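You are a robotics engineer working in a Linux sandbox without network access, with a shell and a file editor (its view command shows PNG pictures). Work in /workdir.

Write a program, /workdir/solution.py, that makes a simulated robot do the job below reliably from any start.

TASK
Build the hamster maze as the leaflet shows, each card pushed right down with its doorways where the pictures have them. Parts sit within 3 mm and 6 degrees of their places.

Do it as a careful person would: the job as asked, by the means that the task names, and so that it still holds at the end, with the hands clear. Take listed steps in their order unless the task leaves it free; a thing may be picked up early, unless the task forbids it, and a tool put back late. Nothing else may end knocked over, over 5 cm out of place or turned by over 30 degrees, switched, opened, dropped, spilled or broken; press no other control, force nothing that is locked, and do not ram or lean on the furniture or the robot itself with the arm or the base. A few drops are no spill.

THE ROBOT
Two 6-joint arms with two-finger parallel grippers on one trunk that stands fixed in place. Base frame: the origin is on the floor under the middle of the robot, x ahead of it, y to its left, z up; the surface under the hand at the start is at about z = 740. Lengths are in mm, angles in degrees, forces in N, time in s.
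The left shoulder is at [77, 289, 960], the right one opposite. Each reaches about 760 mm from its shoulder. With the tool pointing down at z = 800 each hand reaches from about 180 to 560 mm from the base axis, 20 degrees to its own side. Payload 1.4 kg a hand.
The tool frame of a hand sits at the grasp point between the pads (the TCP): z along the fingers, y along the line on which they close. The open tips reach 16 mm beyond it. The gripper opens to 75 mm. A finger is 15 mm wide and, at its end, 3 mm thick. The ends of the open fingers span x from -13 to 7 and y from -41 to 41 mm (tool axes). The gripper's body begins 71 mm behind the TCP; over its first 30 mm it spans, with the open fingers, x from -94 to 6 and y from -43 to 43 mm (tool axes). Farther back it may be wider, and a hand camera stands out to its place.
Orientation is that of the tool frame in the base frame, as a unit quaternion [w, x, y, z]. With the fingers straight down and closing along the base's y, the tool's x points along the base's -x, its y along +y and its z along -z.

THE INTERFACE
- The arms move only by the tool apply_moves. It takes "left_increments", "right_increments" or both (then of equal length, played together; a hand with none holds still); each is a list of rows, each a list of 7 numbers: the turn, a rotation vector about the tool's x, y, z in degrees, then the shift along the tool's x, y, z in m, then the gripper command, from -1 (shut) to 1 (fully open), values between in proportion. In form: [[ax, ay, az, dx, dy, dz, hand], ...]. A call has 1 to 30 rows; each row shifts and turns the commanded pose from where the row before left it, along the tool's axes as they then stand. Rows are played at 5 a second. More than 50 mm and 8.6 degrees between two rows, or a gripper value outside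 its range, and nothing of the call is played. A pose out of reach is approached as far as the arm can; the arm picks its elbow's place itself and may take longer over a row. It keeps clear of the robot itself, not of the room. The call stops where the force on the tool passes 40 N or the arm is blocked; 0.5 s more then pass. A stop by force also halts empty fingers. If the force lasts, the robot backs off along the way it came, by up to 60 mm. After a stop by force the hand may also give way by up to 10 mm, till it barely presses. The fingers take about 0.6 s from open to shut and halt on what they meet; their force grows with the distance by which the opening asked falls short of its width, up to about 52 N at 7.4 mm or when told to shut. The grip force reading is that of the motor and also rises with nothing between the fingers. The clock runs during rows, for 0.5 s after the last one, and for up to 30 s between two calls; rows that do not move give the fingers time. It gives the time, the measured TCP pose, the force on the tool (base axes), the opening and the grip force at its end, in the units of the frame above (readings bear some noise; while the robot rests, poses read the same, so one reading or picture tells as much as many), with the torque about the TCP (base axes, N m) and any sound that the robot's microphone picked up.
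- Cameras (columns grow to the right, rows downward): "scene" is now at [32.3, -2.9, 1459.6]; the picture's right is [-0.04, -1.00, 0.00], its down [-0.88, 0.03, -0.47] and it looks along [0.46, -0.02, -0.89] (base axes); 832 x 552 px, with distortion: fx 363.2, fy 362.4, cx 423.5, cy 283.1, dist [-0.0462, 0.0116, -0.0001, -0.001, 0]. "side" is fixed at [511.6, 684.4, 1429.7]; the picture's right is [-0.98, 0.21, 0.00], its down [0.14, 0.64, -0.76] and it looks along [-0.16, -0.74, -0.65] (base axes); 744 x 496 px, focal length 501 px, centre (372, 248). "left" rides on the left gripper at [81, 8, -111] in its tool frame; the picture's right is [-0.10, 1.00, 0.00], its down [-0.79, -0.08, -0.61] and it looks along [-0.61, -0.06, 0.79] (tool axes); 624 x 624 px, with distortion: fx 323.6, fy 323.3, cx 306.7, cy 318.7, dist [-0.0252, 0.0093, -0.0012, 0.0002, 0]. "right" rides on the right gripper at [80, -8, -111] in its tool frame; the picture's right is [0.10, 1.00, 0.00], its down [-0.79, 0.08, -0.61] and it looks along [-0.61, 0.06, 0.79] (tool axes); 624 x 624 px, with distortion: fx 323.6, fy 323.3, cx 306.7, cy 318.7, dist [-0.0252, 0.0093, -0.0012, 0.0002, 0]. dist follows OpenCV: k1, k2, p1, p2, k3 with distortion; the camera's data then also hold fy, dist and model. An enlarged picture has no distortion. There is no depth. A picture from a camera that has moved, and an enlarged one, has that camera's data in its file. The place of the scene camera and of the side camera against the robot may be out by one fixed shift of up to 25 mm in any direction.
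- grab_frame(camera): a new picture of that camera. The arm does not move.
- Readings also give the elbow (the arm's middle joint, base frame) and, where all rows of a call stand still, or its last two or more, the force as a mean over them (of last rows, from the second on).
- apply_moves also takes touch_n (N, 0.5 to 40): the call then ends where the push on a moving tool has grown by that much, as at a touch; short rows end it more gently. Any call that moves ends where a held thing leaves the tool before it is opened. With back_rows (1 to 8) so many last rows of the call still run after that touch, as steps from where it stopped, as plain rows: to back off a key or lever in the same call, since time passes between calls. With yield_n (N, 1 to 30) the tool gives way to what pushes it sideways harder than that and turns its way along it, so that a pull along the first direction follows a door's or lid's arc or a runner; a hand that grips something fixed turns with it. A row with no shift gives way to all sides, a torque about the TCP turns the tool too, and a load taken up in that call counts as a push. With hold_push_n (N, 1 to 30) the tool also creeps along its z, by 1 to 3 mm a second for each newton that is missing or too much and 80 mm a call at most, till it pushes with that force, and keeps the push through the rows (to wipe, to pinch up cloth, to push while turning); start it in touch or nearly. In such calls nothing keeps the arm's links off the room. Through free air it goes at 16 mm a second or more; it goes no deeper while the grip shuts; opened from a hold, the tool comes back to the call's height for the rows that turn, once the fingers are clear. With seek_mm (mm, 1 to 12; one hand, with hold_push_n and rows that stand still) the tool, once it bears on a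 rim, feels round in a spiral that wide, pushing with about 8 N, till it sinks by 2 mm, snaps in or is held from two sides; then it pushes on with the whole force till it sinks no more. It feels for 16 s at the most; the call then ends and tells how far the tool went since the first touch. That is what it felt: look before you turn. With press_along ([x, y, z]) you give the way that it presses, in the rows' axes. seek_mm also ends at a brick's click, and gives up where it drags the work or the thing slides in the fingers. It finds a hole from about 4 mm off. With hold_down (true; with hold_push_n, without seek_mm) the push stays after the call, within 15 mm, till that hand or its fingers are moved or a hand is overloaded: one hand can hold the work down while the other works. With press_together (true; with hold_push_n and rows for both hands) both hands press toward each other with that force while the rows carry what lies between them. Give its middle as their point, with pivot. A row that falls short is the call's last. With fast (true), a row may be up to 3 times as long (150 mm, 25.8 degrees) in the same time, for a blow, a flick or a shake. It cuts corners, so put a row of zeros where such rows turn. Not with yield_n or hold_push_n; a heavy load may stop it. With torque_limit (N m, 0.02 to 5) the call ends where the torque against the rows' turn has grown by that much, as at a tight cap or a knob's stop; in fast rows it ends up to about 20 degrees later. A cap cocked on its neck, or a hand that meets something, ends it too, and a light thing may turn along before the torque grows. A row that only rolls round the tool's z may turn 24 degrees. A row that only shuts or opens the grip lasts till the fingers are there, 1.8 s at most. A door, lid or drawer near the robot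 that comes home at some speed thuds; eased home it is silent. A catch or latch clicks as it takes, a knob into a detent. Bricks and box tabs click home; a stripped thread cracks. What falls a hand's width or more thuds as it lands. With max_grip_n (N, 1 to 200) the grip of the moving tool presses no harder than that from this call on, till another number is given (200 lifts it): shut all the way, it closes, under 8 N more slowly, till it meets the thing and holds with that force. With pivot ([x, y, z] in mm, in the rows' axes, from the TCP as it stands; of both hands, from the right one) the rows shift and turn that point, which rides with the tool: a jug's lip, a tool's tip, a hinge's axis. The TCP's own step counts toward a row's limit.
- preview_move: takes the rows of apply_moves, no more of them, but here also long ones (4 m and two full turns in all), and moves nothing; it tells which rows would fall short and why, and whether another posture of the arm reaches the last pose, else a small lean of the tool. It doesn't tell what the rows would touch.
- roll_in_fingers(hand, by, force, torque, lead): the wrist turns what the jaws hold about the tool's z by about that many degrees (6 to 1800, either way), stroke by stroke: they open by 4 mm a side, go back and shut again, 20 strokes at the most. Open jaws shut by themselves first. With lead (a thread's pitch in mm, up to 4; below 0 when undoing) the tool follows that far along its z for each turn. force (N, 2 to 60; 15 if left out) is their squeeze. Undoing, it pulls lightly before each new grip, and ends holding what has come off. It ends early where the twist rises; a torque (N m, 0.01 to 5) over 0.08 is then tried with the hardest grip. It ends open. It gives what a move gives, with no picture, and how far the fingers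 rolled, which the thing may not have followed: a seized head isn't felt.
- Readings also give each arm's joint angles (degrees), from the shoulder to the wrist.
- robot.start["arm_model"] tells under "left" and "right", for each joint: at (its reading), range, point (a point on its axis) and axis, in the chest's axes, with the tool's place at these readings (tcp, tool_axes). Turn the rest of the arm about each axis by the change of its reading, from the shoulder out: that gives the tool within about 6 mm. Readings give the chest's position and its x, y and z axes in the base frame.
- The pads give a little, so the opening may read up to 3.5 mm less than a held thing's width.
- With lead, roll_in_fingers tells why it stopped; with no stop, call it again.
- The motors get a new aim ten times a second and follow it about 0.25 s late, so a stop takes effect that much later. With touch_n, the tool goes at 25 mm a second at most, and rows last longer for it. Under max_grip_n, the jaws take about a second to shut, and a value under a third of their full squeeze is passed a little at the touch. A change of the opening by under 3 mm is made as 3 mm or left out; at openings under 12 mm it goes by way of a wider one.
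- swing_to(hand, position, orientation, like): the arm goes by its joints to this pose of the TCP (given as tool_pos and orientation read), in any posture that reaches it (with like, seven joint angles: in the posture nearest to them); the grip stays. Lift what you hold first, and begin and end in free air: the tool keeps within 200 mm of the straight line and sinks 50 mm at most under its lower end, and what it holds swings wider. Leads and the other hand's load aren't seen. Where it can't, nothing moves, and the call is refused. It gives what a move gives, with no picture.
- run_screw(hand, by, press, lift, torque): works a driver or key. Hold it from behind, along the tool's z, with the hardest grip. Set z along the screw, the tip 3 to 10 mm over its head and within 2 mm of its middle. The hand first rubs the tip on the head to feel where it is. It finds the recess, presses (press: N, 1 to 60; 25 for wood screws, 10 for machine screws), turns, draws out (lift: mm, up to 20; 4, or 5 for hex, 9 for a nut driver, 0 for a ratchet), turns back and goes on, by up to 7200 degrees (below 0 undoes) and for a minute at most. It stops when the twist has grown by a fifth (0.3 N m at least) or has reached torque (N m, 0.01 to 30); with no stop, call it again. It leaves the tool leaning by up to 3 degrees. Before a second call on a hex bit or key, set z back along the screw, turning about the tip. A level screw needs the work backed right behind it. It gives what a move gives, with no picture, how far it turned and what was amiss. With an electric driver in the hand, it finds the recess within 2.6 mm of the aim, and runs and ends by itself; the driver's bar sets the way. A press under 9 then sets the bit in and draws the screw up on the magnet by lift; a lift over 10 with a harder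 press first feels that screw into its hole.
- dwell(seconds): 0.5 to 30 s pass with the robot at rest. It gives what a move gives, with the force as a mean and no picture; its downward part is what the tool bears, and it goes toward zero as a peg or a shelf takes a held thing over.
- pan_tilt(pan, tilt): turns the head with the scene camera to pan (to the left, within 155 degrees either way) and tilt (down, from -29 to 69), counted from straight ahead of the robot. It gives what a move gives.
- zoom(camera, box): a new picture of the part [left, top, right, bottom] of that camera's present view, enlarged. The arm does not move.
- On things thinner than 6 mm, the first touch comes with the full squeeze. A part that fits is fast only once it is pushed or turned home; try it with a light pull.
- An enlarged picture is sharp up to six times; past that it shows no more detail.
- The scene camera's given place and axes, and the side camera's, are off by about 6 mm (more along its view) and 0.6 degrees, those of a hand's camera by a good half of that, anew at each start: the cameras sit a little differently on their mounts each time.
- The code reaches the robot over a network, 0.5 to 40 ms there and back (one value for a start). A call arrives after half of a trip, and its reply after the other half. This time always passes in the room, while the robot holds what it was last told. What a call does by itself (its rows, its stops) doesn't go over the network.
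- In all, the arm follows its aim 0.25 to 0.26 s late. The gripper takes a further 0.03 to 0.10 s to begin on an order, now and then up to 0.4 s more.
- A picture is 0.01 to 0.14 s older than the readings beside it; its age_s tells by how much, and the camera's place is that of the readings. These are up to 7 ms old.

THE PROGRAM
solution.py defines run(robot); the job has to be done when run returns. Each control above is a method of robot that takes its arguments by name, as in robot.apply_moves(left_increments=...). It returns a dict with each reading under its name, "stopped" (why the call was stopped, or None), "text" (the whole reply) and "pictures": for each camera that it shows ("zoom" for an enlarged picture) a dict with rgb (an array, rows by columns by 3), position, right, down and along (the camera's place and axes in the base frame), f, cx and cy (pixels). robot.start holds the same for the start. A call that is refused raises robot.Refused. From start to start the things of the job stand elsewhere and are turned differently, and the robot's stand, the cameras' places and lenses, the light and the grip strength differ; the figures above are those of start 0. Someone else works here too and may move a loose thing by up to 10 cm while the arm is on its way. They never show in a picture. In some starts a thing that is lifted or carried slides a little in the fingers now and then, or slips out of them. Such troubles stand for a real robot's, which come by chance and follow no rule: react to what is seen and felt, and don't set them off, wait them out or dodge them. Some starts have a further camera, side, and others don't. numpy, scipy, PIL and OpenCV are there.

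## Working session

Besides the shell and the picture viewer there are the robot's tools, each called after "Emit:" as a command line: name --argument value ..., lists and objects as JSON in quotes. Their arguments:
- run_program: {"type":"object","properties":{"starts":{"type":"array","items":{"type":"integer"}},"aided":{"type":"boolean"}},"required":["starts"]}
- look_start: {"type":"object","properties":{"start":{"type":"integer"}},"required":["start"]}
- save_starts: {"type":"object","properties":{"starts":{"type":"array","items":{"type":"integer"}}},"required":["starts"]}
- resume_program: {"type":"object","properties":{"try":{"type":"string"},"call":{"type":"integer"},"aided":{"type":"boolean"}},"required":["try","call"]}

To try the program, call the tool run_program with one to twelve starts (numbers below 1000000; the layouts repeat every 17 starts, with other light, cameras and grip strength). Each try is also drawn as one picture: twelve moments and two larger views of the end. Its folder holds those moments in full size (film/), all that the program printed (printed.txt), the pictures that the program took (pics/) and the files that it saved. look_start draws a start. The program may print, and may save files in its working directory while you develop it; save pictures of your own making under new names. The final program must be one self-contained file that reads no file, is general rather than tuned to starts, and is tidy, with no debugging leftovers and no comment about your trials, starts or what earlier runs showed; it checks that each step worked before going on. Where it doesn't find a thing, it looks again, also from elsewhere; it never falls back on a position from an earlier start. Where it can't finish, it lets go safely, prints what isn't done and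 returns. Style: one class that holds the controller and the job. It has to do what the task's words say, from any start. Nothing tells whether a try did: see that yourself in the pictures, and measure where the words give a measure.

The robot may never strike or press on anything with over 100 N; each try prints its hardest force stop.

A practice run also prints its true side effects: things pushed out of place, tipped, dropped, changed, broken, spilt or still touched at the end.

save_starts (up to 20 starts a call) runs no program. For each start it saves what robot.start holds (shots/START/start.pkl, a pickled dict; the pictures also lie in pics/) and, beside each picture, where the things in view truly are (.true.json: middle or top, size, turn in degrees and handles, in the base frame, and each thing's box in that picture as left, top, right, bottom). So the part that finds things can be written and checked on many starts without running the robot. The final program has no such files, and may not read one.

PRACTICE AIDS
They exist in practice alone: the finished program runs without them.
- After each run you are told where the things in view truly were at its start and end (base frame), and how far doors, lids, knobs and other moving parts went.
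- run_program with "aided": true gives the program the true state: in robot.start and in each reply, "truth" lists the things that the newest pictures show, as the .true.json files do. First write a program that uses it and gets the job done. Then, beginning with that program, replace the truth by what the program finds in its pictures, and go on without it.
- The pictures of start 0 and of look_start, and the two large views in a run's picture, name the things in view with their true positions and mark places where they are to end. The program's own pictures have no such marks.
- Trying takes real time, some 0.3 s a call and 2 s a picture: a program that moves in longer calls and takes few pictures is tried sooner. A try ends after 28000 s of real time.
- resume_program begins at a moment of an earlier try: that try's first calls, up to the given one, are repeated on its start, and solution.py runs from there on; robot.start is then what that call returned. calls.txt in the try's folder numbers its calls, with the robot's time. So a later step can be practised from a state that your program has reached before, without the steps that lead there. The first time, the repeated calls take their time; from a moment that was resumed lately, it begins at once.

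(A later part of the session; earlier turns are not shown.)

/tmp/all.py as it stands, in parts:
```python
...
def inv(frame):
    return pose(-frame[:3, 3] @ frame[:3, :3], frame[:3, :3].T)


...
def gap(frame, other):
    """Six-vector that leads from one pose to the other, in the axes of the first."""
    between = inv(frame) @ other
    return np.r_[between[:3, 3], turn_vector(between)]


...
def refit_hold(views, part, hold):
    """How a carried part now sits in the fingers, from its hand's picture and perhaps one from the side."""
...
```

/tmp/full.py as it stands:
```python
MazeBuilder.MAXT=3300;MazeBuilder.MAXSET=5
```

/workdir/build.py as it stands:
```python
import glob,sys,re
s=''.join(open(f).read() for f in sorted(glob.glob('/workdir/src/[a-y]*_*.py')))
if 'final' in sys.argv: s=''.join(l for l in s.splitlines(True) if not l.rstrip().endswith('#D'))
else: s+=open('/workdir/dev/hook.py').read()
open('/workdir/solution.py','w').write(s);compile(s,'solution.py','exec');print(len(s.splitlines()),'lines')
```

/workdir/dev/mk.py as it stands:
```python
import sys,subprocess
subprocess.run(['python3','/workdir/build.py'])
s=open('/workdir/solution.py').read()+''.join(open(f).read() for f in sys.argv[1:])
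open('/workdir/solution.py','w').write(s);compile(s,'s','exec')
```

```bash
cd /workdir && sed -n 1620,2014p solution.py
```

```text
    def follow(self, arm, part):
        """Look again at a part that is about to be taken, and correct the pose of a loose one."""
        view = self.look_at(arm, part)
        if part.loose:
            view = self.enlarged(arm.hand, view, apply(part.pose, part.middle), part.span)
            fit = polish(view, part, refine(view, part, part.pose, 2))
            part.known = fit.blind or fit.share > 0.55 or fit.share > 0.35 and fit.cover > 0.3
        else:
            fit = fit_racked(view, part)
            part.known = fit.blind or fit.share > 0.42
        if not part.known:
            raise self.Setback("the " + part.name + " is not where it was")
        if part.loose and not fit.blind and (fit.share > 0.55 or unlike(part, fit.pose, part.pose) < 4):
            part.pose = wary(view, part.pose, fit.pose, part.middle)

    def fit_hold(self, arm, view, holds):
        """Fit the loose part in a hand, from some poses that it may have there; tells whether it was seen well."""
        part, fits = arm.held, []
        start = pose(apply(view.tool @ holds[0], part.middle))
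        closer = self.enlarged(arm.hand, view, start[:3, 3], part.span * 0.9)
        for hold in holds:
            placed = inv(start) @ view.tool @ hold
            fit = fit_edges([closer], moved(placed, part.shape), start, [1.5, 1.5, 0.4, 3, 3, 4],
                            reaches_at(scale_at(closer, start[:3, 3]), 2.5))
            fit.hold = inv(view.tool) @ wary(closer, start, fit.pose, np.zeros(3)) @ placed
            fits.append(fit)
        fit = max(fits, key=lambda fit: fit.share)
        arm.hold = fit.hold
        return not fit.blind and fit.share > 0.45

    def take_hold(self, arm, part, grasp):
        """Find how a part that has just been gripped sits in the fingers, and lift it.

        The fingers centre a part between them, and turn it square to their faces unless they have it by two corners;
        one that was gripped askew may still turn as it is lifted.
        """
        view = self.look_at(arm, part)
        if not part.loose:
            part.pose = fit_racked(view, part).pose
        before = inv(view.tool) @ part.pose
        squared = inv(grasp @ nudge(gap(grasp, inv(before)) * [1, 0, 1, 0, 1, 0]))
        centred = pose(apply(squared, part.middle) - apply(before, part.middle)) @ before
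        holds = squared, blend(squared, centred, 0.5), centred
        arm.held, arm.held_width, arm.hold, part.pose = part, arm.width, squared, None
        seen = not part.loose or self.fit_hold(arm, view, holds)
        sunk = -headroom(relief_of(self.scenery()), apply(view.tool @ arm.hold, part.skin), 1).min()
        self.rise(arm, max(35 if seen else 60, sunk + 15))
        if not seen or size(gap(squared, arm.hold)[3:]) > 4:
            self.fit_hold(arm, self.look_at(arm, part), (*holds, arm.hold))
        self.watch(arm)

    def lookout(self, arm, point):
        """Bring a free hand to where it sees a point from its own side, between its open fingers; tells whether it could."""
        if arm.width < 70:
            self.set_grip(arm, 75)
        side, relief, robot = SIDES[arm.hand], relief_of(self.scenery()), self.robot_shape(arm)
        y = side * max(side * apply(arm.base, (0, 300 * side, 0))[1], side * point[1] + 320)
        for back, z in itertools.product((60, 140, 220, 0), (280, 330)):
            eye = np.array([point[0] - back, y, z])
            sight = unit(point - eye)
            aimed = spin(2, np.degrees(np.arctan2(sight[1], sight[0]))) @ spin(1, np.degrees(np.arcsin(-sight[2])) - 40)
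            tool = pose(eye) @ aimed @ DOWN @ pose(-arm.mount[:3, 3])
            joints, leeway = joints_for(arm, tool)
            skin = apply(tool, hand_points(arm.width))
            rooms = body_room(arm, joints, arm.width), headroom(relief, skin, 15).min(), distances(skin, robot).min()
            if leeway > 10 and min(rooms) > 20:
                if size(joints - arm.joints) > 8:
                    self.travel(arm, joints)
                return True
        return False

    def side_view(self, part, frame, helper=None):
        """An enlarged picture of a part at a pose: from a free hand if the part faces that way, or else from the head."""
        point, span = apply(frame, part.middle), 90 + 2 * part.feet.max()
        if helper and (part.round or not part.loose and abs(frame[1, 1]) > 0.7) and self.lookout(helper, point):
            camera, view, robot = helper.hand, self.look(helper), self.robot_shape(helper)
            robot, span = joined([robot, moved(view.tool, hand_shape(helper.width))]), max(span, 250)
        else:
            camera, view, robot = "scene", self.overview(3, 58), self.robot_shape()
        closer = self.enlarged(camera, view, point, span)
        reaches = reaches_at(scale_at(closer, point), 3)
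        fit = fit_edges([closer], self.landmarks(), np.eye(4), [1.5] * 3 + [0.2] * 3, reaches, point)
        closer.camera, closer.screen = inv(fit.pose) @ closer.camera, joined([robot, self.scenery(part)])
        return closer

    def watch(self, arm, closely=False):
        """Look at the kit and at the part in the hand, which may have slid down or turned; gives the part's pose.

        The hand's own camera sees a card end on, and so shows only a gross slide; closely adds a view from the side.
        The height of a loose part is left to the hand's camera, which tells it better.
        """
        part = arm.held
        view = self.look_at(arm, part)
        if closely:
            arm.hold = refit_hold([view, self.side_view(part, tool_at(arm) @ arm.hold, self.other(arm))], part, arm.hold)
        if part.loose or not closely:
            arm.hold = refit_hold([view], part, arm.hold)
        return view.tool @ arm.hold

    # ------------------------------------------------------------ handling

    def giving_way(self, part):
        """The scenery as the fingers meet it at a part: the cards beside a loose one tilt a little in their racks."""
        bodies = [self.maze, self.board, self.room]
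        for other in self.parts:
            if other is not part and other.pose is not None:
                gives = part.loose and not other.done and other.feet.max() > 30
                side = np.sign(apply(inv(other.pose), part.pose[:3, 3])[1])
                bodies.append(moved(other.pose @ shift(y=-2.5 * side * gives), other.shape))
        return joined(bodies)

    def pick(self, part):
        """Take a part up; gives the arm that holds it."""
        if not part.known:
            self.find(part)
        move = best_pick(self.arms, part, relief_of(self.giving_way(part)))
        if move.cost >= BARRED:
            raise self.Setback("no hand can bring the " + part.name + " to its place")
        arm, grasp, width = move.arm, move.tool, move.grasp.width
        part.pose = part.pose @ move.twin
        gape = widest_gape(relief_of(self.scenery(part)), part.pose @ grasp, move.span, 5)
        self.set_grip(arm, move.span + gape)
        self.approach(arm, part.pose @ grasp, 45)
        self.follow(arm, part)
        self.descend(arm, shift(z=24) @ part.pose @ grasp, ROUGHLY)
        self.follow(arm, part)
        self.descend(arm, part.pose @ grasp, np.array([2, 0.4 + gape / 20, 4, 1.5, 2, 1.5]), 4)
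        self.follow(arm, part)
        self.settle(arm, part.pose @ grasp, pose(FINGERTIP), np.array([1.2, 1.5 if part.loose else 0.7, 1, 1.2, 2, 1]))
        if size(gap(part.pose @ grasp @ pose(FINGERTIP), tool_at(arm) @ pose(FINGERTIP))[:3]) > 8:
            raise self.Setback("the fingers do not get to the " + part.name)
        self.set_grip(arm, 0, max_grip_n=part.squeeze if part.loose or width < 10 else GENTLE)
        if not max(1.5, width - 4.5) < arm.width < move.span + gape - 1.5:
            part.known = not part.loose
            self.set_grip(arm, move.span + gape)
            raise self.Setback("the fingers have missed the " + part.name)
        self.take_hold(arm, part, move.grasp.tool)
        return arm

    def rise(self, arm, height):
        self.stroke(arm, shift(z=height) @ tool_at(arm), free=False)

    def release(self, arm, rest):
        """Let go of the part in a hand, which then has the given pose, and draw the hand up."""
        part, arm.held = arm.held, None
        self.play(arm, [arm.joints], free=False)
        gape = widest_gape(relief_of(self.scenery(part)), tool_at(arm), arm.width, max(5, 12.5 - arm.width))
        self.set_grip(arm, arm.width + gape)
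        part.pose = rest
        self.rise(arm, 45)

    def set_down(self, arm, place):
        """Put a loose part down on its way."""
        part = arm.held
        self.approach(arm, place.pose @ inv(arm.hold), 45)
        self.watch(arm)
        self.descend(arm, shift(z=12) @ place.pose @ inv(arm.hold), ROUGHLY)
        self.watch(arm)
        for depth in (2, 5, 8):
            self.stroke(arm, shift(z=-depth) @ place.pose @ inv(arm.hold), 3, free=False)
            if (tool_at(arm) @ arm.hold)[2, 3] < place.pose[2, 3] + 1:
                break
        self.release(arm, place.rest)
        part.known = False

    def line_up(self, arm, goal, rim, slack, feet):
        """Bring what a hand holds over a goal's rim, onto the arc on which the shoulder alone lets it in.

        The other joints then stay as they are, and add no scatter.
        """
        def hover():
            room = headroom(relief_of(self.scenery()), apply(goal @ inv(arm.hold), hand_points(arm.width)), 0).min()
            if arm.held and arm.held.loose and room < -1:
                raise self.Setback("the " + arm.held.name + " has turned too far in the fingers")
            entering = joints_for(arm, shift(z=rim - 1) @ goal @ inv(arm.hold))[0]
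            return tool_at(arm, dipped(arm, entering, arm.hold, goal[2, 3] + rim + HOVER))

        allowed = np.array([*slack * 0.45, 3.5, 1, 0.7, np.degrees(0.45 * slack[1] / max(20, feet[:, 0].max()))])
        self.descend(arm, shift(z=2) @ hover(), ROUGHLY, 3)
        for _ in range(3):
            if arm.held:
                self.watch(arm)
            else:
                self.look(arm)
            miss = misses(feet, tool_at(arm, dipped(arm, arm.joints, arm.hold, goal[2, 3] + rim - 1)) @ arm.hold, goal)
            if (np.abs(miss[:, :2]) < 0.65 * slack).all():
                break
            self.settle(arm, hover(), arm.hold, allowed, dip=True)

    def sink(self, arm, goal, rim, entry=np.zeros(3), insist=0.6):
        """Bring what a hand holds down to a goal, in short steps; gives the height at which it stops."""
        hold = arm.hold

        def way(z):
            return pose(entry * np.interp(z - rim, [-25, -8, -3], [0, -1.2, 1])) @ shift(z=z) @ goal @ inv(hold)

        height, stalls = (tool_at(arm) @ hold)[2, 3] - goal[2, 3], 0
        while stalls < 2 and height > 0.5:
            if height > rim - 1.5:
                low = min(height - 3, max(height - 8, rim - 3.5))
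                path = list(np.linspace(arm.joints, dipped(arm, arm.joints, hold, goal[2, 3] + low), 3)[1:])
            else:
                path = joints_for(arm, np.array([way(z) for z in np.linspace(height, max(height - 6.5, -4), 5)[1:]]))[0]
            self.play(arm, path, free=False, insist=insist)
            before, height = height, (tool_at(arm) @ hold)[2, 3] - goal[2, 3]
            stalls = stalls + (0.7 if height > rim + 1.5 else 1) if before - height < 1.5 else 0
        return height

    def insert(self, arm, goal, rim):
        """Put the part in a hand into a seat and let go of it; tells whether it went in."""
        part = arm.held
        self.approach(arm, goal @ inv(arm.hold), max(45, rim + 20))
        self.watch(arm, closely=True)
        for aside in ((0, 0), (0, 0), (0, 0), (1, 0), (-1, 0), (0, 0.5), (0, -0.5)):
            aim = goal @ shift(*part.slack * aside)
            self.line_up(arm, pose(part.entry) @ aim, rim, part.slack, part.feet)
            down = self.sink(arm, aim, rim, part.entry) < 1
            if down or misses(part.feet, self.watch(arm, closely=True), goal)[:, 2].max() < part.footing * rim - 1:
                self.release(arm, goal)
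                return True
            self.stroke(arm, shift(z=rim + 12) @ goal @ inv(arm.hold), 4, free=False)
        return False

    def put_back(self, arm):
        """Free a hand of a part that will not go in, to take it anew."""
        part = arm.held
        if part.loose:
            self.set_down(arm, best_place(self.arms, arm, relief_of(self.scenery(part)), False))
        elif not self.insert(arm, part.home, part.home_rim):
            raise self.Setback("the " + part.name + " will not go back into its rack")

    def press(self, part):
        """Push a card down in its seat with shut fingers, where it stands highest; gives how high it then feels."""
        relief, half = relief_of(self.scenery(part)), part.feet.max()
        spot = np.clip(30 * part.pose[2, 0], -0.6, 0.6) * half
        places = spot + np.linspace(-0.3, 0.3, 7) * half
        pushes = [push for yaw in (0, 90) for push in top_grasps(part.top + 3, places, (0,), yaw, 4, yaw / 10)]
        costs = np.array([grasp_costs(arm, relief, part.pose, pushes, -3, 15) for arm in self.arms])
        a, k = least(costs + [push.cost + 4 * size(push.tool[:2, 2]) + abs(apply(push.tool, FINGERTIP)[0] - spot) / 15
                              for push in pushes])
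        if costs[a, k] >= BARRED:
            raise self.Setback("no hand can push the " + part.name + " down")
        arm, tool = self.arms[a], part.pose @ pushes[k].tool
        arm.hold = pose(min(TIP_CORNERS, key=lambda corner: apply(tool, corner)[2]), tool[:3, :3].T @ part.goal[:3, :3])
        along = apply(inv(part.goal) @ tool, arm.hold[:3, 3])[0]
        below = part.goal @ shift(along, 0, part.top - 4)
        rim = max(4, apply(inv(below) @ part.pose, (along, 0, part.top))[2])
        self.set_grip(arm, 0, max_grip_n=15)
        self.approach(arm, tool, 25)
        self.look(arm)
        self.line_up(arm, below, rim + 1, np.array([6, 1.4]), np.zeros((4, 3)))
        high = self.sink(arm, below, rim - 1) - 4
        for aside in (3, -3, 0):
            if high > 1.5:
                high = self.sink(arm, below @ shift(aside), np.inf, insist=2) - 4
        self.rise(arm, 40)
        return high

    def inspect(self, part):
        """Look across a card or the flag in its seat, and correct its pose; gives the doubt about its height.

        The flag's turn is left to the head's camera, which tells it better.
        """
        views = []
        if part.feet.max() < 30:
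            for arm in self.arms:
                self.park(arm)
            views.append(self.side_view(part, part.goal))
        arm, tool = self.viewpoint(part, [part.goal, part.goal @ spin(2, 180)])
        if arm:
            self.approach(arm, tool, 0)
            views.append(self.look_at(arm, part))
        starts = [shift(z=z) @ part.goal for z in (0, 5, 10, 16, 22, 28, 35, 42)]
        if part.swivel > 1:
            starts += [part.goal @ spin(2, angle) for angle in (-45, -30, -15, 15, 30, 45)]
            starts += [part.goal @ spin(0, roll) @ spin(1, pitch) for roll in (-1.5, 0, 1.5) for pitch in (-1.5, 0, 1.5)]
        fit = max((fit_edges(views, part.shape, start, part.seating, (8, 6, 4, 3, 2, 2)) for start in starts),
                  key=lambda fit: fit.share - fit.pose[2, 3] / 200)
        part.pose = fit.pose
        if part.swivel > 1:
            from_head = fit_edges(views[:1], part.shape, fit.pose, part.seating, (6, 4, 3, 2, 2)).pose
            part.pose = fit.pose @ spin(2, heading(inv(fit.pose) @ from_head))
        if fit.share < 0.5:
            part.known = False
            raise self.Setback("the " + part.name + " is not in its seat")
        return fit.doubt[2]

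    def check(self, part):
        """Look at a part that has been let go in its seat, and push a card down that stands high."""
        def height():
            return misses(part.feet, part.pose, part.goal)[:, 2].max()

        if part.loose:
            part.known = False
            self.find(part)
            allowed = [*np.minimum(part.slack + 0.6, 2.5), 2]
            miss = min(np.abs(misses(part.feet, part.pose @ twin, part.goal) / allowed).max() for twin in part.twins)
            part.done = miss < 1 and part.pose[2, 2] > 0.995
            return
        doubt = self.inspect(part)
        if part.swivel > 1:
            part.done = height() < 2.5 and size(gap(part.goal, part.pose)[3:]) < 5.5
        else:
            part.done = height() + doubt < 2
            for _ in range(3):
                if not part.done:
                    felt = self.press(part)
                    doubt = self.inspect(part)
                    part.done = felt < 2 and height() < 1.5 + 2 * doubt or height() + doubt < 2
        part.pose = part.goal if part.done else part.pose

    def advance(self, part):
        """Bring a part to its goal, or a move nearer to it."""
        arm = next((arm for arm in self.arms if arm.held is part), None) or self.pick(part)
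        place = best_place(self.arms, arm, relief_of(self.scenery(part)), True)
        if place.rest is not None:
            self.set_down(arm, place)
        elif self.insert(arm, place.pose, part.rim):
            self.check(part)
        else:
            self.put_back(arm)
            raise self.Setback("the " + part.name + " has not gone into its seat")

    def draw_up(self, arm):
        """Lift a hand that is down among the things, whether or not its load stays with it."""
        if tool_at(arm)[2, 3] < 100:
            with contextlib.suppress(*self.troubles):
                self.rise(arm, 45)

    def recover(self):
        """Draw the hands up after a setback, and mark the posture that led to it."""
        if self.latest:
            self.latest[0].shunned.append(self.latest[1])
        for arm in self.arms:
            self.draw_up(arm)

    def do_step(self, parts):
        """Work on the parts of one of the leaflet's steps, each in turn, until all are in place."""
        while not all(part.done for part in parts):
            waiting = [arm.held for arm in self.arms if arm.held] or [part for part in parts if not part.done]
            part = max(waiting, key=lambda part: min(part.patience, PATIENCE - 5))
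            if part.patience <= 0:
                raise self.Setback("the " + part.name + " will not go to its place")
            part.patience -= 1
            try:
                self.advance(part)
            except self.troubles as setback:
                print("Trying anew, as", setback)
                part.patience -= 1
                self.recover()
        for arm in self.arms:
            arm.shunned = []

    def prepare(self):
        """Find the cameras' places on the hands, the kit and the loose parts."""
        for arm in self.arms:
            self.find_mount(arm)
        self.find_kit()
        for arm in self.arms:
            self.look(arm)
        self.survey()

    def let_go(self, arm):
        """Free a hand when the job is given up: the part goes back, or else down on what is under it."""
        try:
            self.put_back(arm)
        except self.troubles:
            if arm.held:
                room = headroom(relief_of(self.scenery()), apply(tool_at(arm), self.hand_skin(arm)), 0).min()
                self.stroke(arm, shift(z=-max(0, room)) @ tool_at(arm), free=False)
                self.release(arm, tool_at(arm) @ arm.hold)

    def build(self):
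        try:
            self.prepare()
            steps = [self.parts[:3]] + [[part] for part in self.parts[3:]]
            for parts in steps:
                self.do_step(parts)
        except self.troubles as trouble:
            print("Stopped, as", trouble)
        for arm in sorted(self.arms, key=lambda arm: not arm.held):
            if arm.held:
                with contextlib.suppress(*self.troubles):
                    self.let_go(arm)
            self.draw_up(arm)
            try:
                self.park(arm)
            except self.troubles as trouble:
                print("The", arm.hand, "hand is not clear, as", trouble)
        undone = [part.name for part in self.parts if not part.done]
        print("Not in place: " + ", ".join(undone) if undone else "The maze is built.")


def run(robot):
    MazeBuilder(robot).build()
```

```bash
cd /workdir && cat dev/t97.py && echo ------- && cat dev/t98.py && ls -dt */ | head -20 && ls /tmp/v505.pkl
```

```text
exec(open('/workdir/dev/lib.py').read())
L=[];MazeBuilder.log=lambda s,*a:L.append(a)
D='/workdir/runs/055_start505/pics/';mount=[k for k in pickle.load(open('/workdir/runs/056_start505/log.pkl','rb'))[0] if k['hand']=='left'][0]['mount']
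parts=kit_parts();flagp=parts[-1];B=shift(-373,-160,-757)
K=joined([maze_shape(),board_shape()]+[solid(moved(p.goal,p.shape)) for p in parts[:-1]])
def hand(n):
    v=make_view(loadpic(D+'%d_left'%n));v.camera=B@v.given;v.screen=moved(v.camera@inv(mount),hand_shape(6.5))
    t=v.camera@inv(mount);f=fit_kit(v,K,t,np.diag(np.array([14,14,14,3,3,3.])**2));v.camera=inv(f.pose)@v.camera;v.tool=v.camera@inv(mount)
    v.screen=moved(v.tool,hand_shape(6.5));f=fit_edges([v],K,np.eye(4),[3,3,3,1,1,1],[4,3,2,2],v.tool[:3,3]);v.camera=inv(f.pose)@v.camera;v.tool=v.camera@inv(mount)
    v.screen=joined([moved(v.tool,hand_shape(6.5)),solid(K)]);v.share=f.share;return v
def head(n,tool):
    v=make_view(loadpic(D+'%d_scene'%n));v.camera=B@v.given;v.screen=moved(tool,hand_shape(6.5))
    f=max((fit_edges([v],K,shift(x,y),[20,20,15,1,1,2],[12,8,6,4,3,2,2]) for x in(-15,0,15) for y in (-15,0,15)),key=lambda f:f.share);v.camera=inv(f.pose)@v.camera
    z=make_view(loadpic(D+'%d_zoom'%(n+1)));z.camera=v.camera@inv(v.given)@z.camera;z.screen=v.screen
    p=tool[:3,3];g=fit_edges([z],K,np.eye(4),[1.5]*3+[.2]*3,reaches_at(scale_at(z,p),3),p);z.camera=inv(g.pose)@z.camera;z.screen=joined([v.screen,solid(K)]);z.share=(f.share,g.share);return z
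if __name__=='__main__':
    out={}
    for n in (1034,1037,1040,1051,1070,1088,1110,1128,1188,1249,1252,1273,1300): out[n]=hand(n);print(n,round(out[n].share,2),out[n].tool[:3,3],out[n].tool[:3,2])
    for n,h in ((1043,1040),(1073,1070),(1091,1088),(1113,1110),(1255,1252),(1276,1273),(1303,1300)): out[n]=head(n,out[h].tool);print(n,out[n].share)
    pickle.dump({k:vars(v) for k,v in out.items()},open('/tmp/v505.pkl','wb'))
-------
s=open('/workdir/dev/t97.py').read();exec(s[:s.index("if __name__")])
V={k:Bag(**v) for k,v in pickle.load(open('/tmp/v505.pkl','rb')).items()}
ims=[]
h0=inv(V[1034].tool)@flagp.goal
for n in (1040,1051,1070,1088,1110,1273):
    v=V[n];scr=v.screen;v.screen=joined([moved(v.tool,hand_shape(6.5)),solid(moved(v.tool@h0,flagp.shape))]);row=[]
    for dy in range(-10,11,2):
        f=fit_edges([v],K,shift(0,dy)@pose(v.tool[:3,3])@spin(0,0)@inv(pose(v.tool[:3,3])),[4,4,4,1.2,1.2,1.2],[10,6,4,3,2,2],v.tool[:3,3]);row.append('%.1f:%.2f'%((inv(f.pose)@v.tool)[1,3],f.share))
    print(n,*row,f.count,f.doubt)
    if n in(1070,1088): ims.append(overlay(v,K,np.eye(4),k=1.4))
    v.screen=scr
for n,h in ((1073,1070),(1091,1088)):
    z=V[n];im=overlay(z,flagp.shape,V[h].tool@h0,k=874/z.rgb.shape[1],col=(0,255,0));ims.append(np.pad(im,((0,874-im.shape[0]),(0,0),(0,0))))
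sheet(ims,2)
dev/
runs/
src_ok5/
src_ok4/
__pycache__/
src_ok3/
src_ok2/
src_ctx12/
src_ctx11/
src_ctx10/
src_ok1/
src_ctx9/
src_ctx8/
src_ctx7/
src_ctx5/
src_ctx3/
src/
shots/
pics/
start0/
/tmp/v505.pkl
```

```bash
cd /workdir && ls -t tries 2>/dev/null | head -30; cat L Q
```

```text
#!/bin/bash
# usage: ./L start  -> log of the newest run of that start
d=$(ls -d /workdir/runs/*_start$1 | tail -1); sed 's/array//g; s/np.float64//g; s/  */ /g; s/\[ /[/g; s/ \]/]/g' $d/log.txt
#!/bin/bash
# one line per move
./L $1 | awk '$2=="PICK"{printf "\n%s %s %s %s",$1,$3,$4,($4=="left"||$4=="right")?$5:$5" "$6} $2=="CAUGHT"{printf " C@%s",$1} $2=="IN"{printf " IN%s",($NF=="True")?"":"(high)"} $2=="set"{printf " set"} $2=="pressed"{printf " p%s",$3} $2=="placed"{printf " %s %s",$3,$4} $2=="SETBACK"||$1=="STOPPED"||$1=="SOUND"||$2=="SHORT"||$2=="REFUSED"{printf "\n   !! %s\n",substr($0,1,150)} /SLID/{printf " SLID@%s",$1} END{print ""}'
```

```bash
cd /workdir && cat > dev/t99.py <<'EOF'
s=open('/workdir/dev/t97.py').read();exec(s[:s.index("if __name__")])
V={k:Bag(**v) for k,v in pickle.load(open('/tmp/v505.pkl','rb')).items()}
h0=inv(V[1034].tool)@flagp.goal
print('tool 1034',V[1034].tool[:3,3])
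for a,b in ((1040,1043),(1070,1073),(1088,1091),(1110,1113)):
    h=refit_hold([V[a],V[b]],flagp,h0)
    P=V[a].tool@h;P0=V[a].tool@h0
    print(a,'foot new',P[:3,3].round(1),'foot old',P0[:3,3].round(1),'gap',gap(P0,P).round(1))
EOF
python3 dev/t99.py; ls runs | tail -22; cat runs/055_start505/printed.txt; sed -n '1030,1135p' runs/055_start505/calls.txt | cut -c1-200
```

```text
tool 1034 [105.2  -30.08  87.9 ]
1040 foot new [101.6 -31.   72.8] foot old [101.3 -31.2  73.1] gap [-0.2  0.4 -0.3 -0.   0.9 -1.4]
1070 foot new [103.9 -34.9  30.1] foot old [103.6 -34.1  30.2] gap [ 0.8  0.4 -0.2  0.   0.5  1.2]
1088 foot new [105.6 -38.9  29.8] foot old [105.3 -38.8  29.9] gap [ 0.1  0.3 -0.1 -0.   0.7  1.2]
1110 foot new [105.2 -40.5  29.9] foot old [104.8 -40.5  30. ] gap [-0.1  0.4 -0.2  0.1  0.9  1.3]
054_start411
054_start412
054_start413
054_start414
054_start415
054_start416
055_start500
055_start501
055_start502
055_start503
055_start504
055_start505
055_start506
055_start507
055_start508
055_start509
055_start510
055_start511
056_start505
056_start522
056_start539
056_start556
Trying anew, as the flag has not gone into its seat
The maze is built.
1030 1544.6 s zoom
1031 1547.1 s apply_moves
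1032 1548.1 s dwell
1033 1548.8 s swing_to
1034 1549.8 s dwell
1035 1550.8 s apply_moves
1036 1551.8 s dwell
1037 1551.8 s grab_frame
1038 1554.8 s apply_moves
1039 1555.8 s dwell
1040 1556.8 s apply_moves
1041 1557.8 s dwell
1042 1558.7 s apply_moves
1043 1559.7 s dwell
1044 1559.7 s grab_frame
1045 1562.8 s pan_tilt
1046 1563.8 s dwell
1047 1563.8 s grab_frame
1048 1564.0 s zoom
1049 1566.1 s apply_moves
1050 1567.1 s dwell
1051 1567.9 s swing_to
1052 1568.9 s dwell
1053 1569.6 s swing_to
1054 1570.6 s dwell
1055 1571.3 s swing_to
1056 1572.4 s dwell
1057 1572.4 s grab_frame
1058 1575.8 s apply_moves
1059 1576.8 s dwell
1060 1577.7 s apply_moves
1061 1578.7 s dwell
1062 1579.6 s apply_moves
1063 1580.6 s dwell
1064 1581.5 s apply_moves
1065 1582.5 s dwell
1066 1582.5 s grab_frame
1067 1585.7 s pan_tilt
1068 1586.7 s dwell
1069 1586.7 s grab_frame
1070 1586.8 s zoom
1071 1589.1 s apply_moves
1072 1590.1 s dwell
1073 1590.8 s swing_to
1074 1591.8 s dwell
1075 1592.8 s apply_moves
1076 1593.8 s dwell
1077 1593.8 s grab_frame
1078 1597.0 s apply_moves
1079 1598.0 s dwell
1080 1598.9 s apply_moves
1081 1599.9 s dwell
1082 1600.8 s apply_moves
1083 1601.8 s dwell
1084 1601.9 s grab_frame
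1085 1603.0 s pan_tilt
1086 1604.0 s dwell
1087 1604.0 s grab_frame
1088 1604.2 s zoom
1089 1606.5 s apply_moves
1090 1607.5 s dwell
1091 1608.3 s swing_to
1092 1609.3 s dwell
1093 1610.0 s swing_to
1094 1611.0 s dwell
1095 1611.7 s swing_to
1096 1612.7 s dwell
1097 1613.5 s swing_to
1098 1614.5 s dwell
1099 1614.5 s grab_frame
1100 1617.4 s apply_moves
1101 1618.4 s dwell
1102 1619.3 s apply_moves
1103 1620.3 s dwell
1104 1621.3 s apply_moves
1105 1622.3 s dwell
1106 1623.2 s apply_moves
1107 1624.2 s dwell
1108 1624.2 s grab_frame
1109 1627.1 s pan_tilt
1110 1628.1 s dwell
1111 1628.1 s grab_frame
1112 1628.2 s zoom
1113 1630.6 s apply_moves
1114 1631.6 s dwell
1115 1632.3 s swing_to
1116 1633.3 s dwell
1117 1634.1 s swing_to
1118 1635.1 s dwell
1119 1635.1 s grab_frame
1120 1638.3 s apply_moves
1121 1639.3 s dwell
1122 1640.2 s apply_moves
1123 1641.2 s dwell
1124 1642.1 s apply_moves
1125 1643.1 s dwell
1126 1643.1 s grab_frame
1127 1646.4 s pan_tilt
1128 1647.4 s dwell
1129 1647.4 s grab_frame
1130 1647.6 s zoom
1131 1649.8 s apply_moves
1132 1650.8 s dwell
1133 1651.5 s swing_to
1134 1652.5 s dwell
1135 1653.3 s swing_to
```

```bash
cd /workdir && cat > dev/t99.py <<'EOF'
s=open('/workdir/dev/t97.py').read();exec(s[:s.index("if __name__")])
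V={k:Bag(**v) for k,v in pickle.load(open('/tmp/v505.pkl','rb')).items()}
h0=inv(V[1034].tool)@flagp.goal
print(V.keys())
for a in (1034,1037,1040,1051,1070,1088,1110,1128,1188):
    h=refit_hold([V[a]],flagp,h0)
    P=V[a].tool@h;P0=V[a].tool@h0
    print(a,'foot new',P[:3,3].round(1),'foot old',P0[:3,3].round(1),'gap',gap(P0,P).round(1), 'tool x',V[a].tool[:3,0].round(2))
EOF
python3 dev/t99.py; ls runs/055_start505/pics | sed -n '1,400p' | awk -F_ '$1>=1000' | grep png | tr '\n' ' '; ls runs/055_start505/pics | grep png | grep '^1[0-9][0-9][0-9]_' | tr '\n' ' '
```

```text
dict_keys([1034, 1037, 1040, 1051, 1070, 1088, 1110, 1128, 1188, 1249, 1252, 1273, 1300, 1043, 1073, 1091, 1113, 1255, 1276, 1303])
1034 foot new [104.5 -31.    6. ] foot old [104.5 -31.    6. ] gap [0. 0. 0. 0. 0. 0.] tool x [-0.25  0.94 -0.25]
1037 foot new [101.7 -29.5  43.5] foot old [101.7 -29.5  43.5] gap [0. 0. 0. 0. 0. 0.] tool x [-0.25  0.94 -0.24]
1040 foot new [101.7 -31.1  73.1] foot old [101.3 -31.2  73.1] gap [-0.1  0.4 -0.   0.2  0.  -0. ] tool x [-0.08  0.96 -0.26]
1051 foot new [105.1 -33.1  43.3] foot old [105.1 -33.1  43.3] gap [0. 0. 0. 0. 0. 0.] tool x [-0.08  0.96 -0.27]
1070 foot new [103.9 -34.1  30.2] foot old [103.6 -34.1  30.2] gap [-0.1  0.3 -0.   0.1  0.  -0. ] tool x [-0.11  0.95 -0.31]
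1088 foot new [105.3 -38.8  29.9] foot old [105.3 -38.8  29.9] gap [0. 0. 0. 0. 0. 0.] tool x [-0.12  0.96 -0.27]
1110 foot new [104.8 -40.5  30. ] foot old [104.8 -40.5  30. ] gap [0. 0. 0. 0. 0. 0.] tool x [-0.12  0.95 -0.27]
1128 foot new [104.8 -41.7  30.1] foot old [104.5 -41.7  30.1] gap [-0.1  0.4 -0.   0.2  0.  -0. ] tool x [-0.12  0.96 -0.27]
1188 foot new [104.  -38.7  30.2] foot old [103.5 -38.8  30.2] gap [-0.1  0.4 -0.   0.3  0.1 -0. ] tool x [-0.09  0.96 -0.27]
1001_left.png 1004_scene.png 1005_zoom.png 1015_scene.png 1016_zoom.png 1019_left.png 1024_left.png 1027_left.png 1030_left.png 1034_left.png 1037_left.png 1040_left.png 1043_scene.png 1044_zoom.png 1051_left.png 1056_left.png 1061_left.png 1070_left.png 1073_scene.png 1074_zoom.png 1081_left.png 1088_left.png 1091_scene.png 1092_zoom.png 1101_left.png 1110_left.png 1113_scene.png 1114_zoom.png 1121_left.png 1128_left.png 1131_scene.png 1132_zoom.png 1143_left.png 1152_left.png 1155_scene.png 1156_zoom.png 1163_left.png 1170_left.png 1173_scene.png 1174_zoom.png 1181_left.png 1188_left.png 1191_scene.png 1192_zoom.png 1197_left.png 1200_scene.png 1201_zoom.png 1204_left.png 1215_left.png 1218_scene.png 1219_zoom.png 1228_left.png 1231_left.png 1236_left.png 1246_left.png 1249_left.png 1252_left.png 1255_scene.png 1256_zoom.png 1261_left.png 1266_left.png 1273_left.png 1276_scene.png 1277_zoom.png 1282_left.png 1287_left.png 1300_left.png 1303_scene.png 1304_zoom.png 1309_left.png 1320_left.png 1339_scene.png 1340_zoom.png 1343_left.png 1001_left.png 1004_scene.png 1005_zoom.png 1015_scene.png 1016_zoom.png 1019_left.png 1024_left.png 1027_left.png 1030_left.png 1034_left.png 1037_left.png 1040_left.png 1043_scene.png 1044_zoom.png 1051_left.png 1056_left.png 1061_left.png 1070_left.png 1073_scene.png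 1074_zoom.png 1081_left.png 1088_left.png 1091_scene.png 1092_zoom.png 1101_left.png 1110_left.png 1113_scene.png 1114_zoom.png 1121_left.png 1128_left.png 1131_scene.png 1132_zoom.png 1143_left.png 1152_left.png 1155_scene.png 1156_zoom.png 1163_left.png 1170_left.png 1173_scene.png 1174_zoom.png 1181_left.png 1188_left.png 1191_scene.png 1192_zoom.png 1197_left.png 1200_scene.png 1201_zoom.png 1204_left.png 1215_left.png 1218_scene.png 1219_zoom.png 1228_left.png 1231_left.png 1236_left.png 1246_left.png 1249_left.png 1252_left.png 1255_scene.png 1256_zoom.png 1261_left.png 1266_left.png 1273_left.png 1276_scene.png 1277_zoom.png 1282_left.png 1287_left.png 1300_left.png 1303_scene.png 1304_zoom.png 1309_left.png 1320_left.png 1339_scene.png 1340_zoom.png 1343_left.png 
```

```bash
cd /workdir && cat dev/lib.py | head -60; cat dev/full.py; cat dev/flag.py; grep -n "#D" src/*.py | grep -i -n "refit\|slid\|watch\|hold" | cut -c1-260; cat runs/055_start505/pics/1073_scene.json | head -50 | tr -d '\n ' | cut -c1-600
```

```text
import glob,pickle,json,time,sys
_s=''.join(open(_f).read() for _f in sorted(glob.glob('/workdir/src/[a-y]*_*.py')));open('/tmp/all.py','w').write(_s);exec(compile(_s,'/tmp/all.py','exec'))
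np.set_printoptions(precision=2,suppress=True,linewidth=190)
def loadpic(path):
    path=path.replace('.png','').replace('.json','')
    d=json.load(open(path+'.json'));d['rgb']=cv2.imread(path+'.png')[:,:,::-1].copy()
    return d
LAY=[(373,-40),(373,60),(473,10),(423,10),(373,-40),(473,60),(473,110),(423,10),(373,60),(523,-40),(373,110),(473,-40),(373,160),(423,60),(423,110),(423,160),(423,160)]
def overlay(view,body,frame,im=None,col=(255,0,255),k=1):
    if im is None: im=cv2.resize(view.rgb[:,:,::-1].astype(np.uint8),None,fx=k,fy=k,interpolation=cv2.INTER_CUBIC)
    P,T=in_sight(view,body,frame,9999)
    if len(P):
      for a,b in zip(project(view,apply(frame,P-T*.7)),project(view,apply(frame,P+T*.7))): cv2.line(im,tuple((((a+.5)*k-.5)*16).astype(int)),tuple((((b+.5)*k-.5)*16).astype(int)),col,1,16,4)
    return im
def sheet(ims,n,path='/tmp/a.png',w=None):
    if w: ims=[cv2.resize(i,(w,round(w*ims[0].shape[0]/ims[0].shape[1])),interpolation=cv2.INTER_AREA) for i in ims]
    ims=list(ims)+[np.zeros_like(ims[0])]*(-len(ims)%n)
    cv2.imwrite(path,np.vstack([np.hstack(ims[i:i+n]) for i in range(0,len(ims),n)]))
def rpose(r,h):
    q=r[h+'_orientation'];return pose(r[h+'_tool_pos'],Rotation.from_quat([*q[1:],q[0]]).as_matrix())
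def fullkit():
    L=[maze_shape(),board_shape()]
    for y,d in((190,(-93,31,93)),(252,(-93,-31,93))): L.append(moved(shift(15,y),card_shape(121,56,d,(-62,0,62))))
    for y,d in((-180,(-62,)),(-232,(-62,62)),(-284,(0,62))): L.append(moved(shift(35,y),card_shape(90,56,d,(),(-31,31))))
    for x in(0,75): L.append(moved(shift(x,-345)@spin(2,-90),card_shape(24,76)))
    L.append(moved(shift(100,345)@spin(2,-90),flag_shape()))
    return joined(L)
def coarse(v,K,F,pivot):
    eye=v.camera
    g=np.arange(-7.5,7.6,1.25)
    tr=[eye@nudge(np.array([0,0,0,a,b,c]))@inv(eye)@F for a in g for b in g for c in np.arange(-6,6.1,2)]
    rk=rank_poses(v,K,F,tr,5);best=None;used=[]
    for T in rk:
        if any(np.abs(gap(T,U)[3:]).max()<1.5 for U in used): continue
        used.append(T)
        f=fit_edges([v],K,T,[15,15,15,3,3,3],[14,10,7,5,3,2,2],apply(inv(F),pivot),700)
        if best is None or f.share>best.share: best=f;best.n=len(used)
        if len(used)>=5 or best.share>.6: break
    return best
def load_data(run):
    D=pickle.load(open(run+'/data.pkl','rb'));fs=sorted((f for f in glob.glob(run+'/pics/*.png') if '/000_' not in f),key=lambda f:int(f.split('/')[-1].split('_')[0]))
    n=int(run.split('start')[1]);cx,cy=LAY[n%17]
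    for t in D['things']: t['p']=np.array(t['centre'])-[cx,cy,757]
    for v in D['views']:
        v['file']=fs[v['pic']-1]
    D['n']=n;D['room']=Bag(**D['room']);return D
def data_view(v):
    w=make_view(loadpic(v['file']));w.camera=v['camera'];w.screen=Bag(**v['screen']);return w
DATA=sorted(glob.glob('/workdir/runs/01[34]_start*'))
class Run:
    def __init__(s,name):
        s.dir=sorted(glob.glob('/workdir/runs/*_start'+name))[-1] if not name.startswith('runs') else '/workdir/'+name
        s.K,s.T=pickle.load(open(s.dir+'/log.pkl','rb'))[:2];fs=sorted((f for f in glob.glob(s.dir+'/pics/*.png') if '/000_' not in f),key=lambda f:int(f.split('/')[-1].split('_')[0]))
        s.files=dict(zip([int(l.split()[0]) for l in open(s.dir+'/calls.txt') if l.split()[-1] in('grab_frame','zoom')],fs))
    def view(s,n,without=None):
        """the picture of call n (look or hand zoom) with corrected camera; screen = hand + scenery"""
        n=min(s.files,key=lambda m:abs(m-n));k=[k for k in s.K if k['n']<=n][-1];base=make_view(loadpic(s.files[k['n']]));v=make_view(loadpic(s.files[n]))
        v.camera=k['camera']@inv(base.given)@v.given;v.k=k;parts=kit_parts();v.parts=parts;v.n=n
        v.scen=solid(joined([maze_shape(),board_shape()]+[moved(P,p.shape) for i,(p,P) in enumerate(zip(parts,k['poses'])) if P is not None and i!=without and i!=k['held']]))
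        v.screen=joined([moved(k['tool'],hand_shape(k['width'])),v.scen]);return v
MazeBuilder.MAXT=6000;MazeBuilder.MAXSET=5
MazeBuilder.MAXT=6000;MazeBuilder.MAXSET=6;MazeBuilder.STEPS=[8]
2:src/e_parts.py:284:    MazeBuilder.log(MazeBuilder, "closely" if closely else "held", round(still.share, 2), int(still.count), still.step, "slid", round(slid.share, 2), int(slid.count), gap(hanging, slid.pose)[[0, 2, 4]], apart, "SLID" if has_slid else "")  
20:src/g_see.py:264:            self.log("gripped", round(fit.share, 2), int(fit.count), fit.step, fit.doubt, gap(inv(holds[0]), inv(fit.hold)))  #D
27:src/h_job.py:66:            self.log("set down", gap(place.pose, tool_at(arm) @ arm.hold), (tool_at(arm) @ arm.hold)[2, 3] - place.pose[2, 3])  #D
28:src/h_job.py:92:            self.log("hover", miss[[0, 3]].ravel(), (tool_at(arm) @ arm.hold)[2, 3] - goal[2, 3] - rim)  #D
29:src/h_job.py:114:            self.log("down", gap(goal, tool_at(arm) @ hold))  #D
31:src/h_job.py:130:            self.log("CAUGHT", misses(part.feet, tool_at(arm) @ arm.hold, goal)[[0, 3]].ravel())  #D
{"position":[39.0,4.6,1465.8],"right":[0.0534,-0.9986,0.0],"down":[-0.8464,-0.0453,-0.5306],"along":[0.5298,0.0283,-0.8476],"f":385.8,"cx":423.5,"cy":283.1,"fy":385.0,"dist":[-0.0462,0.0116,-0.0001,-0.001,0],"model":"radial","age_s":0.116}
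```

```bash
cd /workdir && python3 dev/mk.py dev/full.py
```

```text
2102 lines
```

Emit:
run_program --starts '[505,501,502,509]'

```text
start 505: the program ran to its end; ended at 1592 s after 991 calls; force stops 0; side effects: none; picture: runs/057_start505/film.png
truly, at the start (base frame, mm): striped hurdle middle [225.0, 449.0, 766.0], turned 103.0 degrees; striped hurdle middle [377.0, 564.0, 746.0], turned 9.0 degrees; purple treat cup middle [236.0, 567.0, 755.0], turned 2.0 degrees; blue maze card middle [388.0, 350.0, 785.0], turned 0.0 degrees; yellow maze card middle [388.0, 412.0, 785.0], turned 0.0 degrees; pink maze card middle [408.0, -72.0, 785.0], turned 0.0 degrees; white maze card middle [408.0, -124.0, 785.0], turned 0.0 degrees; orange maze card middle [408.0, -20.0, 785.0], turned 0.0 degrees; green start gate middle [448.0, -185.0, 795.0], turned -90.0 degrees; red goal gate middle [373.0, -185.0, 795.0], turned -90.0 degrees; black maze flag middle [473.0, 487.0, 814.0], turned -90.0 degrees; maze base middle [373.0, 160.0, 788.0], turned -90.0 degrees; hamster maze kit board middle [373.0, 160.0, 758.0], turned -90.0 degrees
truly, at the end (base frame, mm): striped hurdle middle [373.0, 253.0, 772.0], turned 90.0 degrees; striped hurdle middle [373.0, 66.0, 772.0], turned 91.0 degrees; purple treat cup middle [436.0, 66.0, 774.0], turned -56.0 degrees; blue maze card middle [342.0, 160.0, 791.0], turned -90.0 degrees; yellow maze card middle [404.0, 160.0, 791.0], turned -90.0 degrees; pink maze card middle [373.0, 222.0, 791.0], turned 0.0 degrees; white maze card middle [373.0, 160.0, 791.0], turned 0.0 degrees; orange maze card middle [373.0, 98.0, 791.0], turned 0.0 degrees; green start gate middle [275.0, 253.0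, 801.0], turned -90.0 degrees; red goal gate middle [472.0, 67.0, 801.0], turned -90.0 degrees; black maze flag middle [478.0, 111.0, 820.0], turned -91.0 degrees
Trying anew, as the left hurdle has turned too far in the fingers
The maze is built.
real 2434 cpu 351 {'apply_moves': 1133, 'dwell': 492, 'grab_frame': 172, 'pan_tilt': 58, 'zoom': 68, 'swing_to': 95}

start 501: the program ran to its end; ended at 1625 s after 984 calls; force stops 0; side effects: none; picture: runs/057_start501/film.png
truly, at the start (base frame, mm): striped hurdle middle [391.0, 406.0, 766.0], turned -109.0 degrees; striped hurdle middle [205.0, 143.0, 746.0], turned 64.0 degrees; purple treat cup middle [206.0, 304.0, 755.0], turned -91.0 degrees; blue maze card middle [388.0, 250.0, 785.0], turned 0.0 degrees; yellow maze card middle [388.0, 312.0, 785.0], turned 0.0 degrees; pink maze card middle [408.0, -172.0, 785.0], turned 0.0 degrees; white maze card middle [408.0, -224.0, 785.0], turned 0.0 degrees; orange maze card middle [408.0, -120.0, 785.0], turned 0.0 degrees; green start gate middle [448.0, -285.0, 795.0], turned -90.0 degrees; red goal gate middle [373.0, -285.0, 795.0], turned -90.0 degrees; black maze flag middle [473.0, 387.0, 814.0], turned -90.0 degrees
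truly, at the end (base frame, mm): striped hurdle middle [373.0, 154.0, 772.0], turned 91.0 degrees; striped hurdle middle [373.0, -32.0, 772.0], turned 89.0 degrees; purple treat cup middle [436.0, -34.0, 774.0], turned 32.0 degrees; blue maze card middle [342.0, 60.0, 791.0], turned -90.0 degrees; yellow maze card middle [404.0, 60.0, 791.0], turned -90.0 degrees; pink maze card middle [373.0, 122.0, 791.0], turned 0.0 degrees; white maze card middle [373.0, 61.0, 791.0], turned 0.0 degrees; orange maze card middle [373.0, -2.0, 791.0], turned 0.0 degrees; green start gate middle [274.0, 153.0, 801.0], turned -90.0 degrees; red goal gate middle [472.0, -33.0, 801.0], turned -90.0 degrees; black maze flag middle [478.0, 11.0, 820.0], turned -90.0 degrees
The maze is built.
real 2354 cpu 324 {'apply_moves': 1142, 'dwell': 491, 'grab_frame': 158, 'pan_tilt': 23, 'zoom': 68, 'swing_to': 93}

start 502: the program ran to its end; ended at 1608 s after 1030 calls; force stops 0; side effects: none; picture: runs/057_start502/film.png
truly, at the start (base frame, mm): striped hurdle middle [461.0, 237.0, 766.0], turned 175.0 degrees; striped hurdle middle [646.0, 127.0, 766.0], turned 180.0 degrees; purple treat cup middle [495.0, 374.0, 751.0], turned 180.0 degrees; blue maze card middle [538.0, 150.0, 785.0], turned 0.0 degrees; yellow maze card middle [538.0, 212.0, 785.0], turned 0.0 degrees; pink maze card middle [558.0, -272.0, 785.0], turned 0.0 degrees; white maze card middle [558.0, -324.0, 785.0], turned 0.0 degrees; orange maze card middle [558.0, -220.0, 785.0], turned 0.0 degrees; green start gate middle [598.0, -385.0, 795.0], turned -90.0 degrees; red goal gate middle [523.0, -385.0, 795.0], turned -90.0 degrees; black maze flag middle [623.0, 287.0, 814.0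], turned -90.0 degrees; maze base middle [523.0, -40.0, 788.0], turned -90.0 degrees; hamster maze kit board middle [523.0, -40.0, 758.0], turned -90.0 degrees
truly, at the end (base frame, mm): striped hurdle middle [523.0, 53.0, 772.0], turned 89.0 degrees; striped hurdle middle [522.0, -134.0, 772.0], turned -90.0 degrees; purple treat cup middle [585.0, -134.0, 774.0], turned -73.0 degrees; blue maze card middle [492.0, -40.0, 791.0], turned -90.0 degrees; yellow maze card middle [554.0, -40.0, 791.0], turned -90.0 degrees; pink maze card middle [523.0, 22.0, 791.0], turned 0.0 degrees; white maze card middle [523.0, -40.0, 791.0], turned 0.0 degrees; orange maze card middle [522.0, -102.0, 791.0], turned 0.0 degrees; green start gate middle [425.0, 53.0, 801.0], turned -90.0 degrees; red goal gate middle [622.0, -133.0, 801.0], turned -90.0 degrees; black maze flag middle [628.0, -90.0, 820.0], turned -90.0 degrees
The maze is built.
real 2282 cpu 271 {'apply_moves': 1090, 'dwell': 519, 'grab_frame': 153, 'pan_tilt': 23, 'zoom': 52, 'swing_to': 110}

start 509: the program ran to its end; ended at 1235 s after 780 calls; force stops 0; side effects: none; picture: runs/057_start509/film.png
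truly, at the start (base frame, mm): striped hurdle middle [413.0, 516.0, 766.0], turned 137.0 degrees; striped hurdle middle [471.0, 317.0, 766.0], turned -171.0 degrees; purple treat cup middle [270.0, 570.0, 751.0], turned -45.0 degrees; blue maze card middle [438.0, 350.0, 785.0], turned 0.0 degrees; yellow maze card middle [438.0, 412.0, 785.0], turned 0.0 degrees; pink maze card middle [458.0, -72.0, 785.0], turned 0.0 degrees; white maze card middle [458.0, -124.0, 785.0], turned 0.0 degrees; orange maze card middle [458.0, -20.0, 785.0], turned 0.0 degrees; green start gate middle [498.0, -185.0, 795.0], turned -90.0 degrees; red goal gate middle [423.0, -185.0, 795.0], turned -90.0 degrees; black maze flag middle [523.0, 487.0, 814.0], turned -90.0 degrees; maze base middle [423.0, 160.0, 788.0], turned -90.0 degrees; hamster maze kit board middle [423.0, 160.0, 758.0], turned -90.0 degrees
truly, at the end (base frame, mm): striped hurdle middle [423.0, 67.0, 772.0], turned 91.0 degrees; striped hurdle middle [423.0, 253.0, 772.0], turned 90.0 degrees; purple treat cup middle [484.0, 67.0, 774.0], turned -176.0 degrees; blue maze card middle [392.0, 160.0, 791.0], turned -90.0 degrees; yellow maze card middle [454.0, 160.0, 791.0], turned -90.0 degrees; pink maze card middle [423.0, 222.0, 791.0], turned 0.0 degrees; white maze card middle [423.0, 160.0, 791.0], turned 0.0 degrees; orange maze card middle [424.0, 98.0, 791.0], turned 0.0 degrees; green start gate middle [325.0, 253.0, 801.0], turned -90.0 degrees; red goal gate middle [522.0, 66.0, 801.0], turned -90.0 degrees; black maze flag middle [528.0, 111.0, 820.0], turned -91.0 degrees
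Trying anew, as the purple cup is not where it was
The maze is built.
real 1758 cpu 256 {'apply_moves': 800, 'dwell': 354, 'grab_frame': 124, 'pan_tilt': 28, 'zoom': 50, 'swing_to': 96}
```

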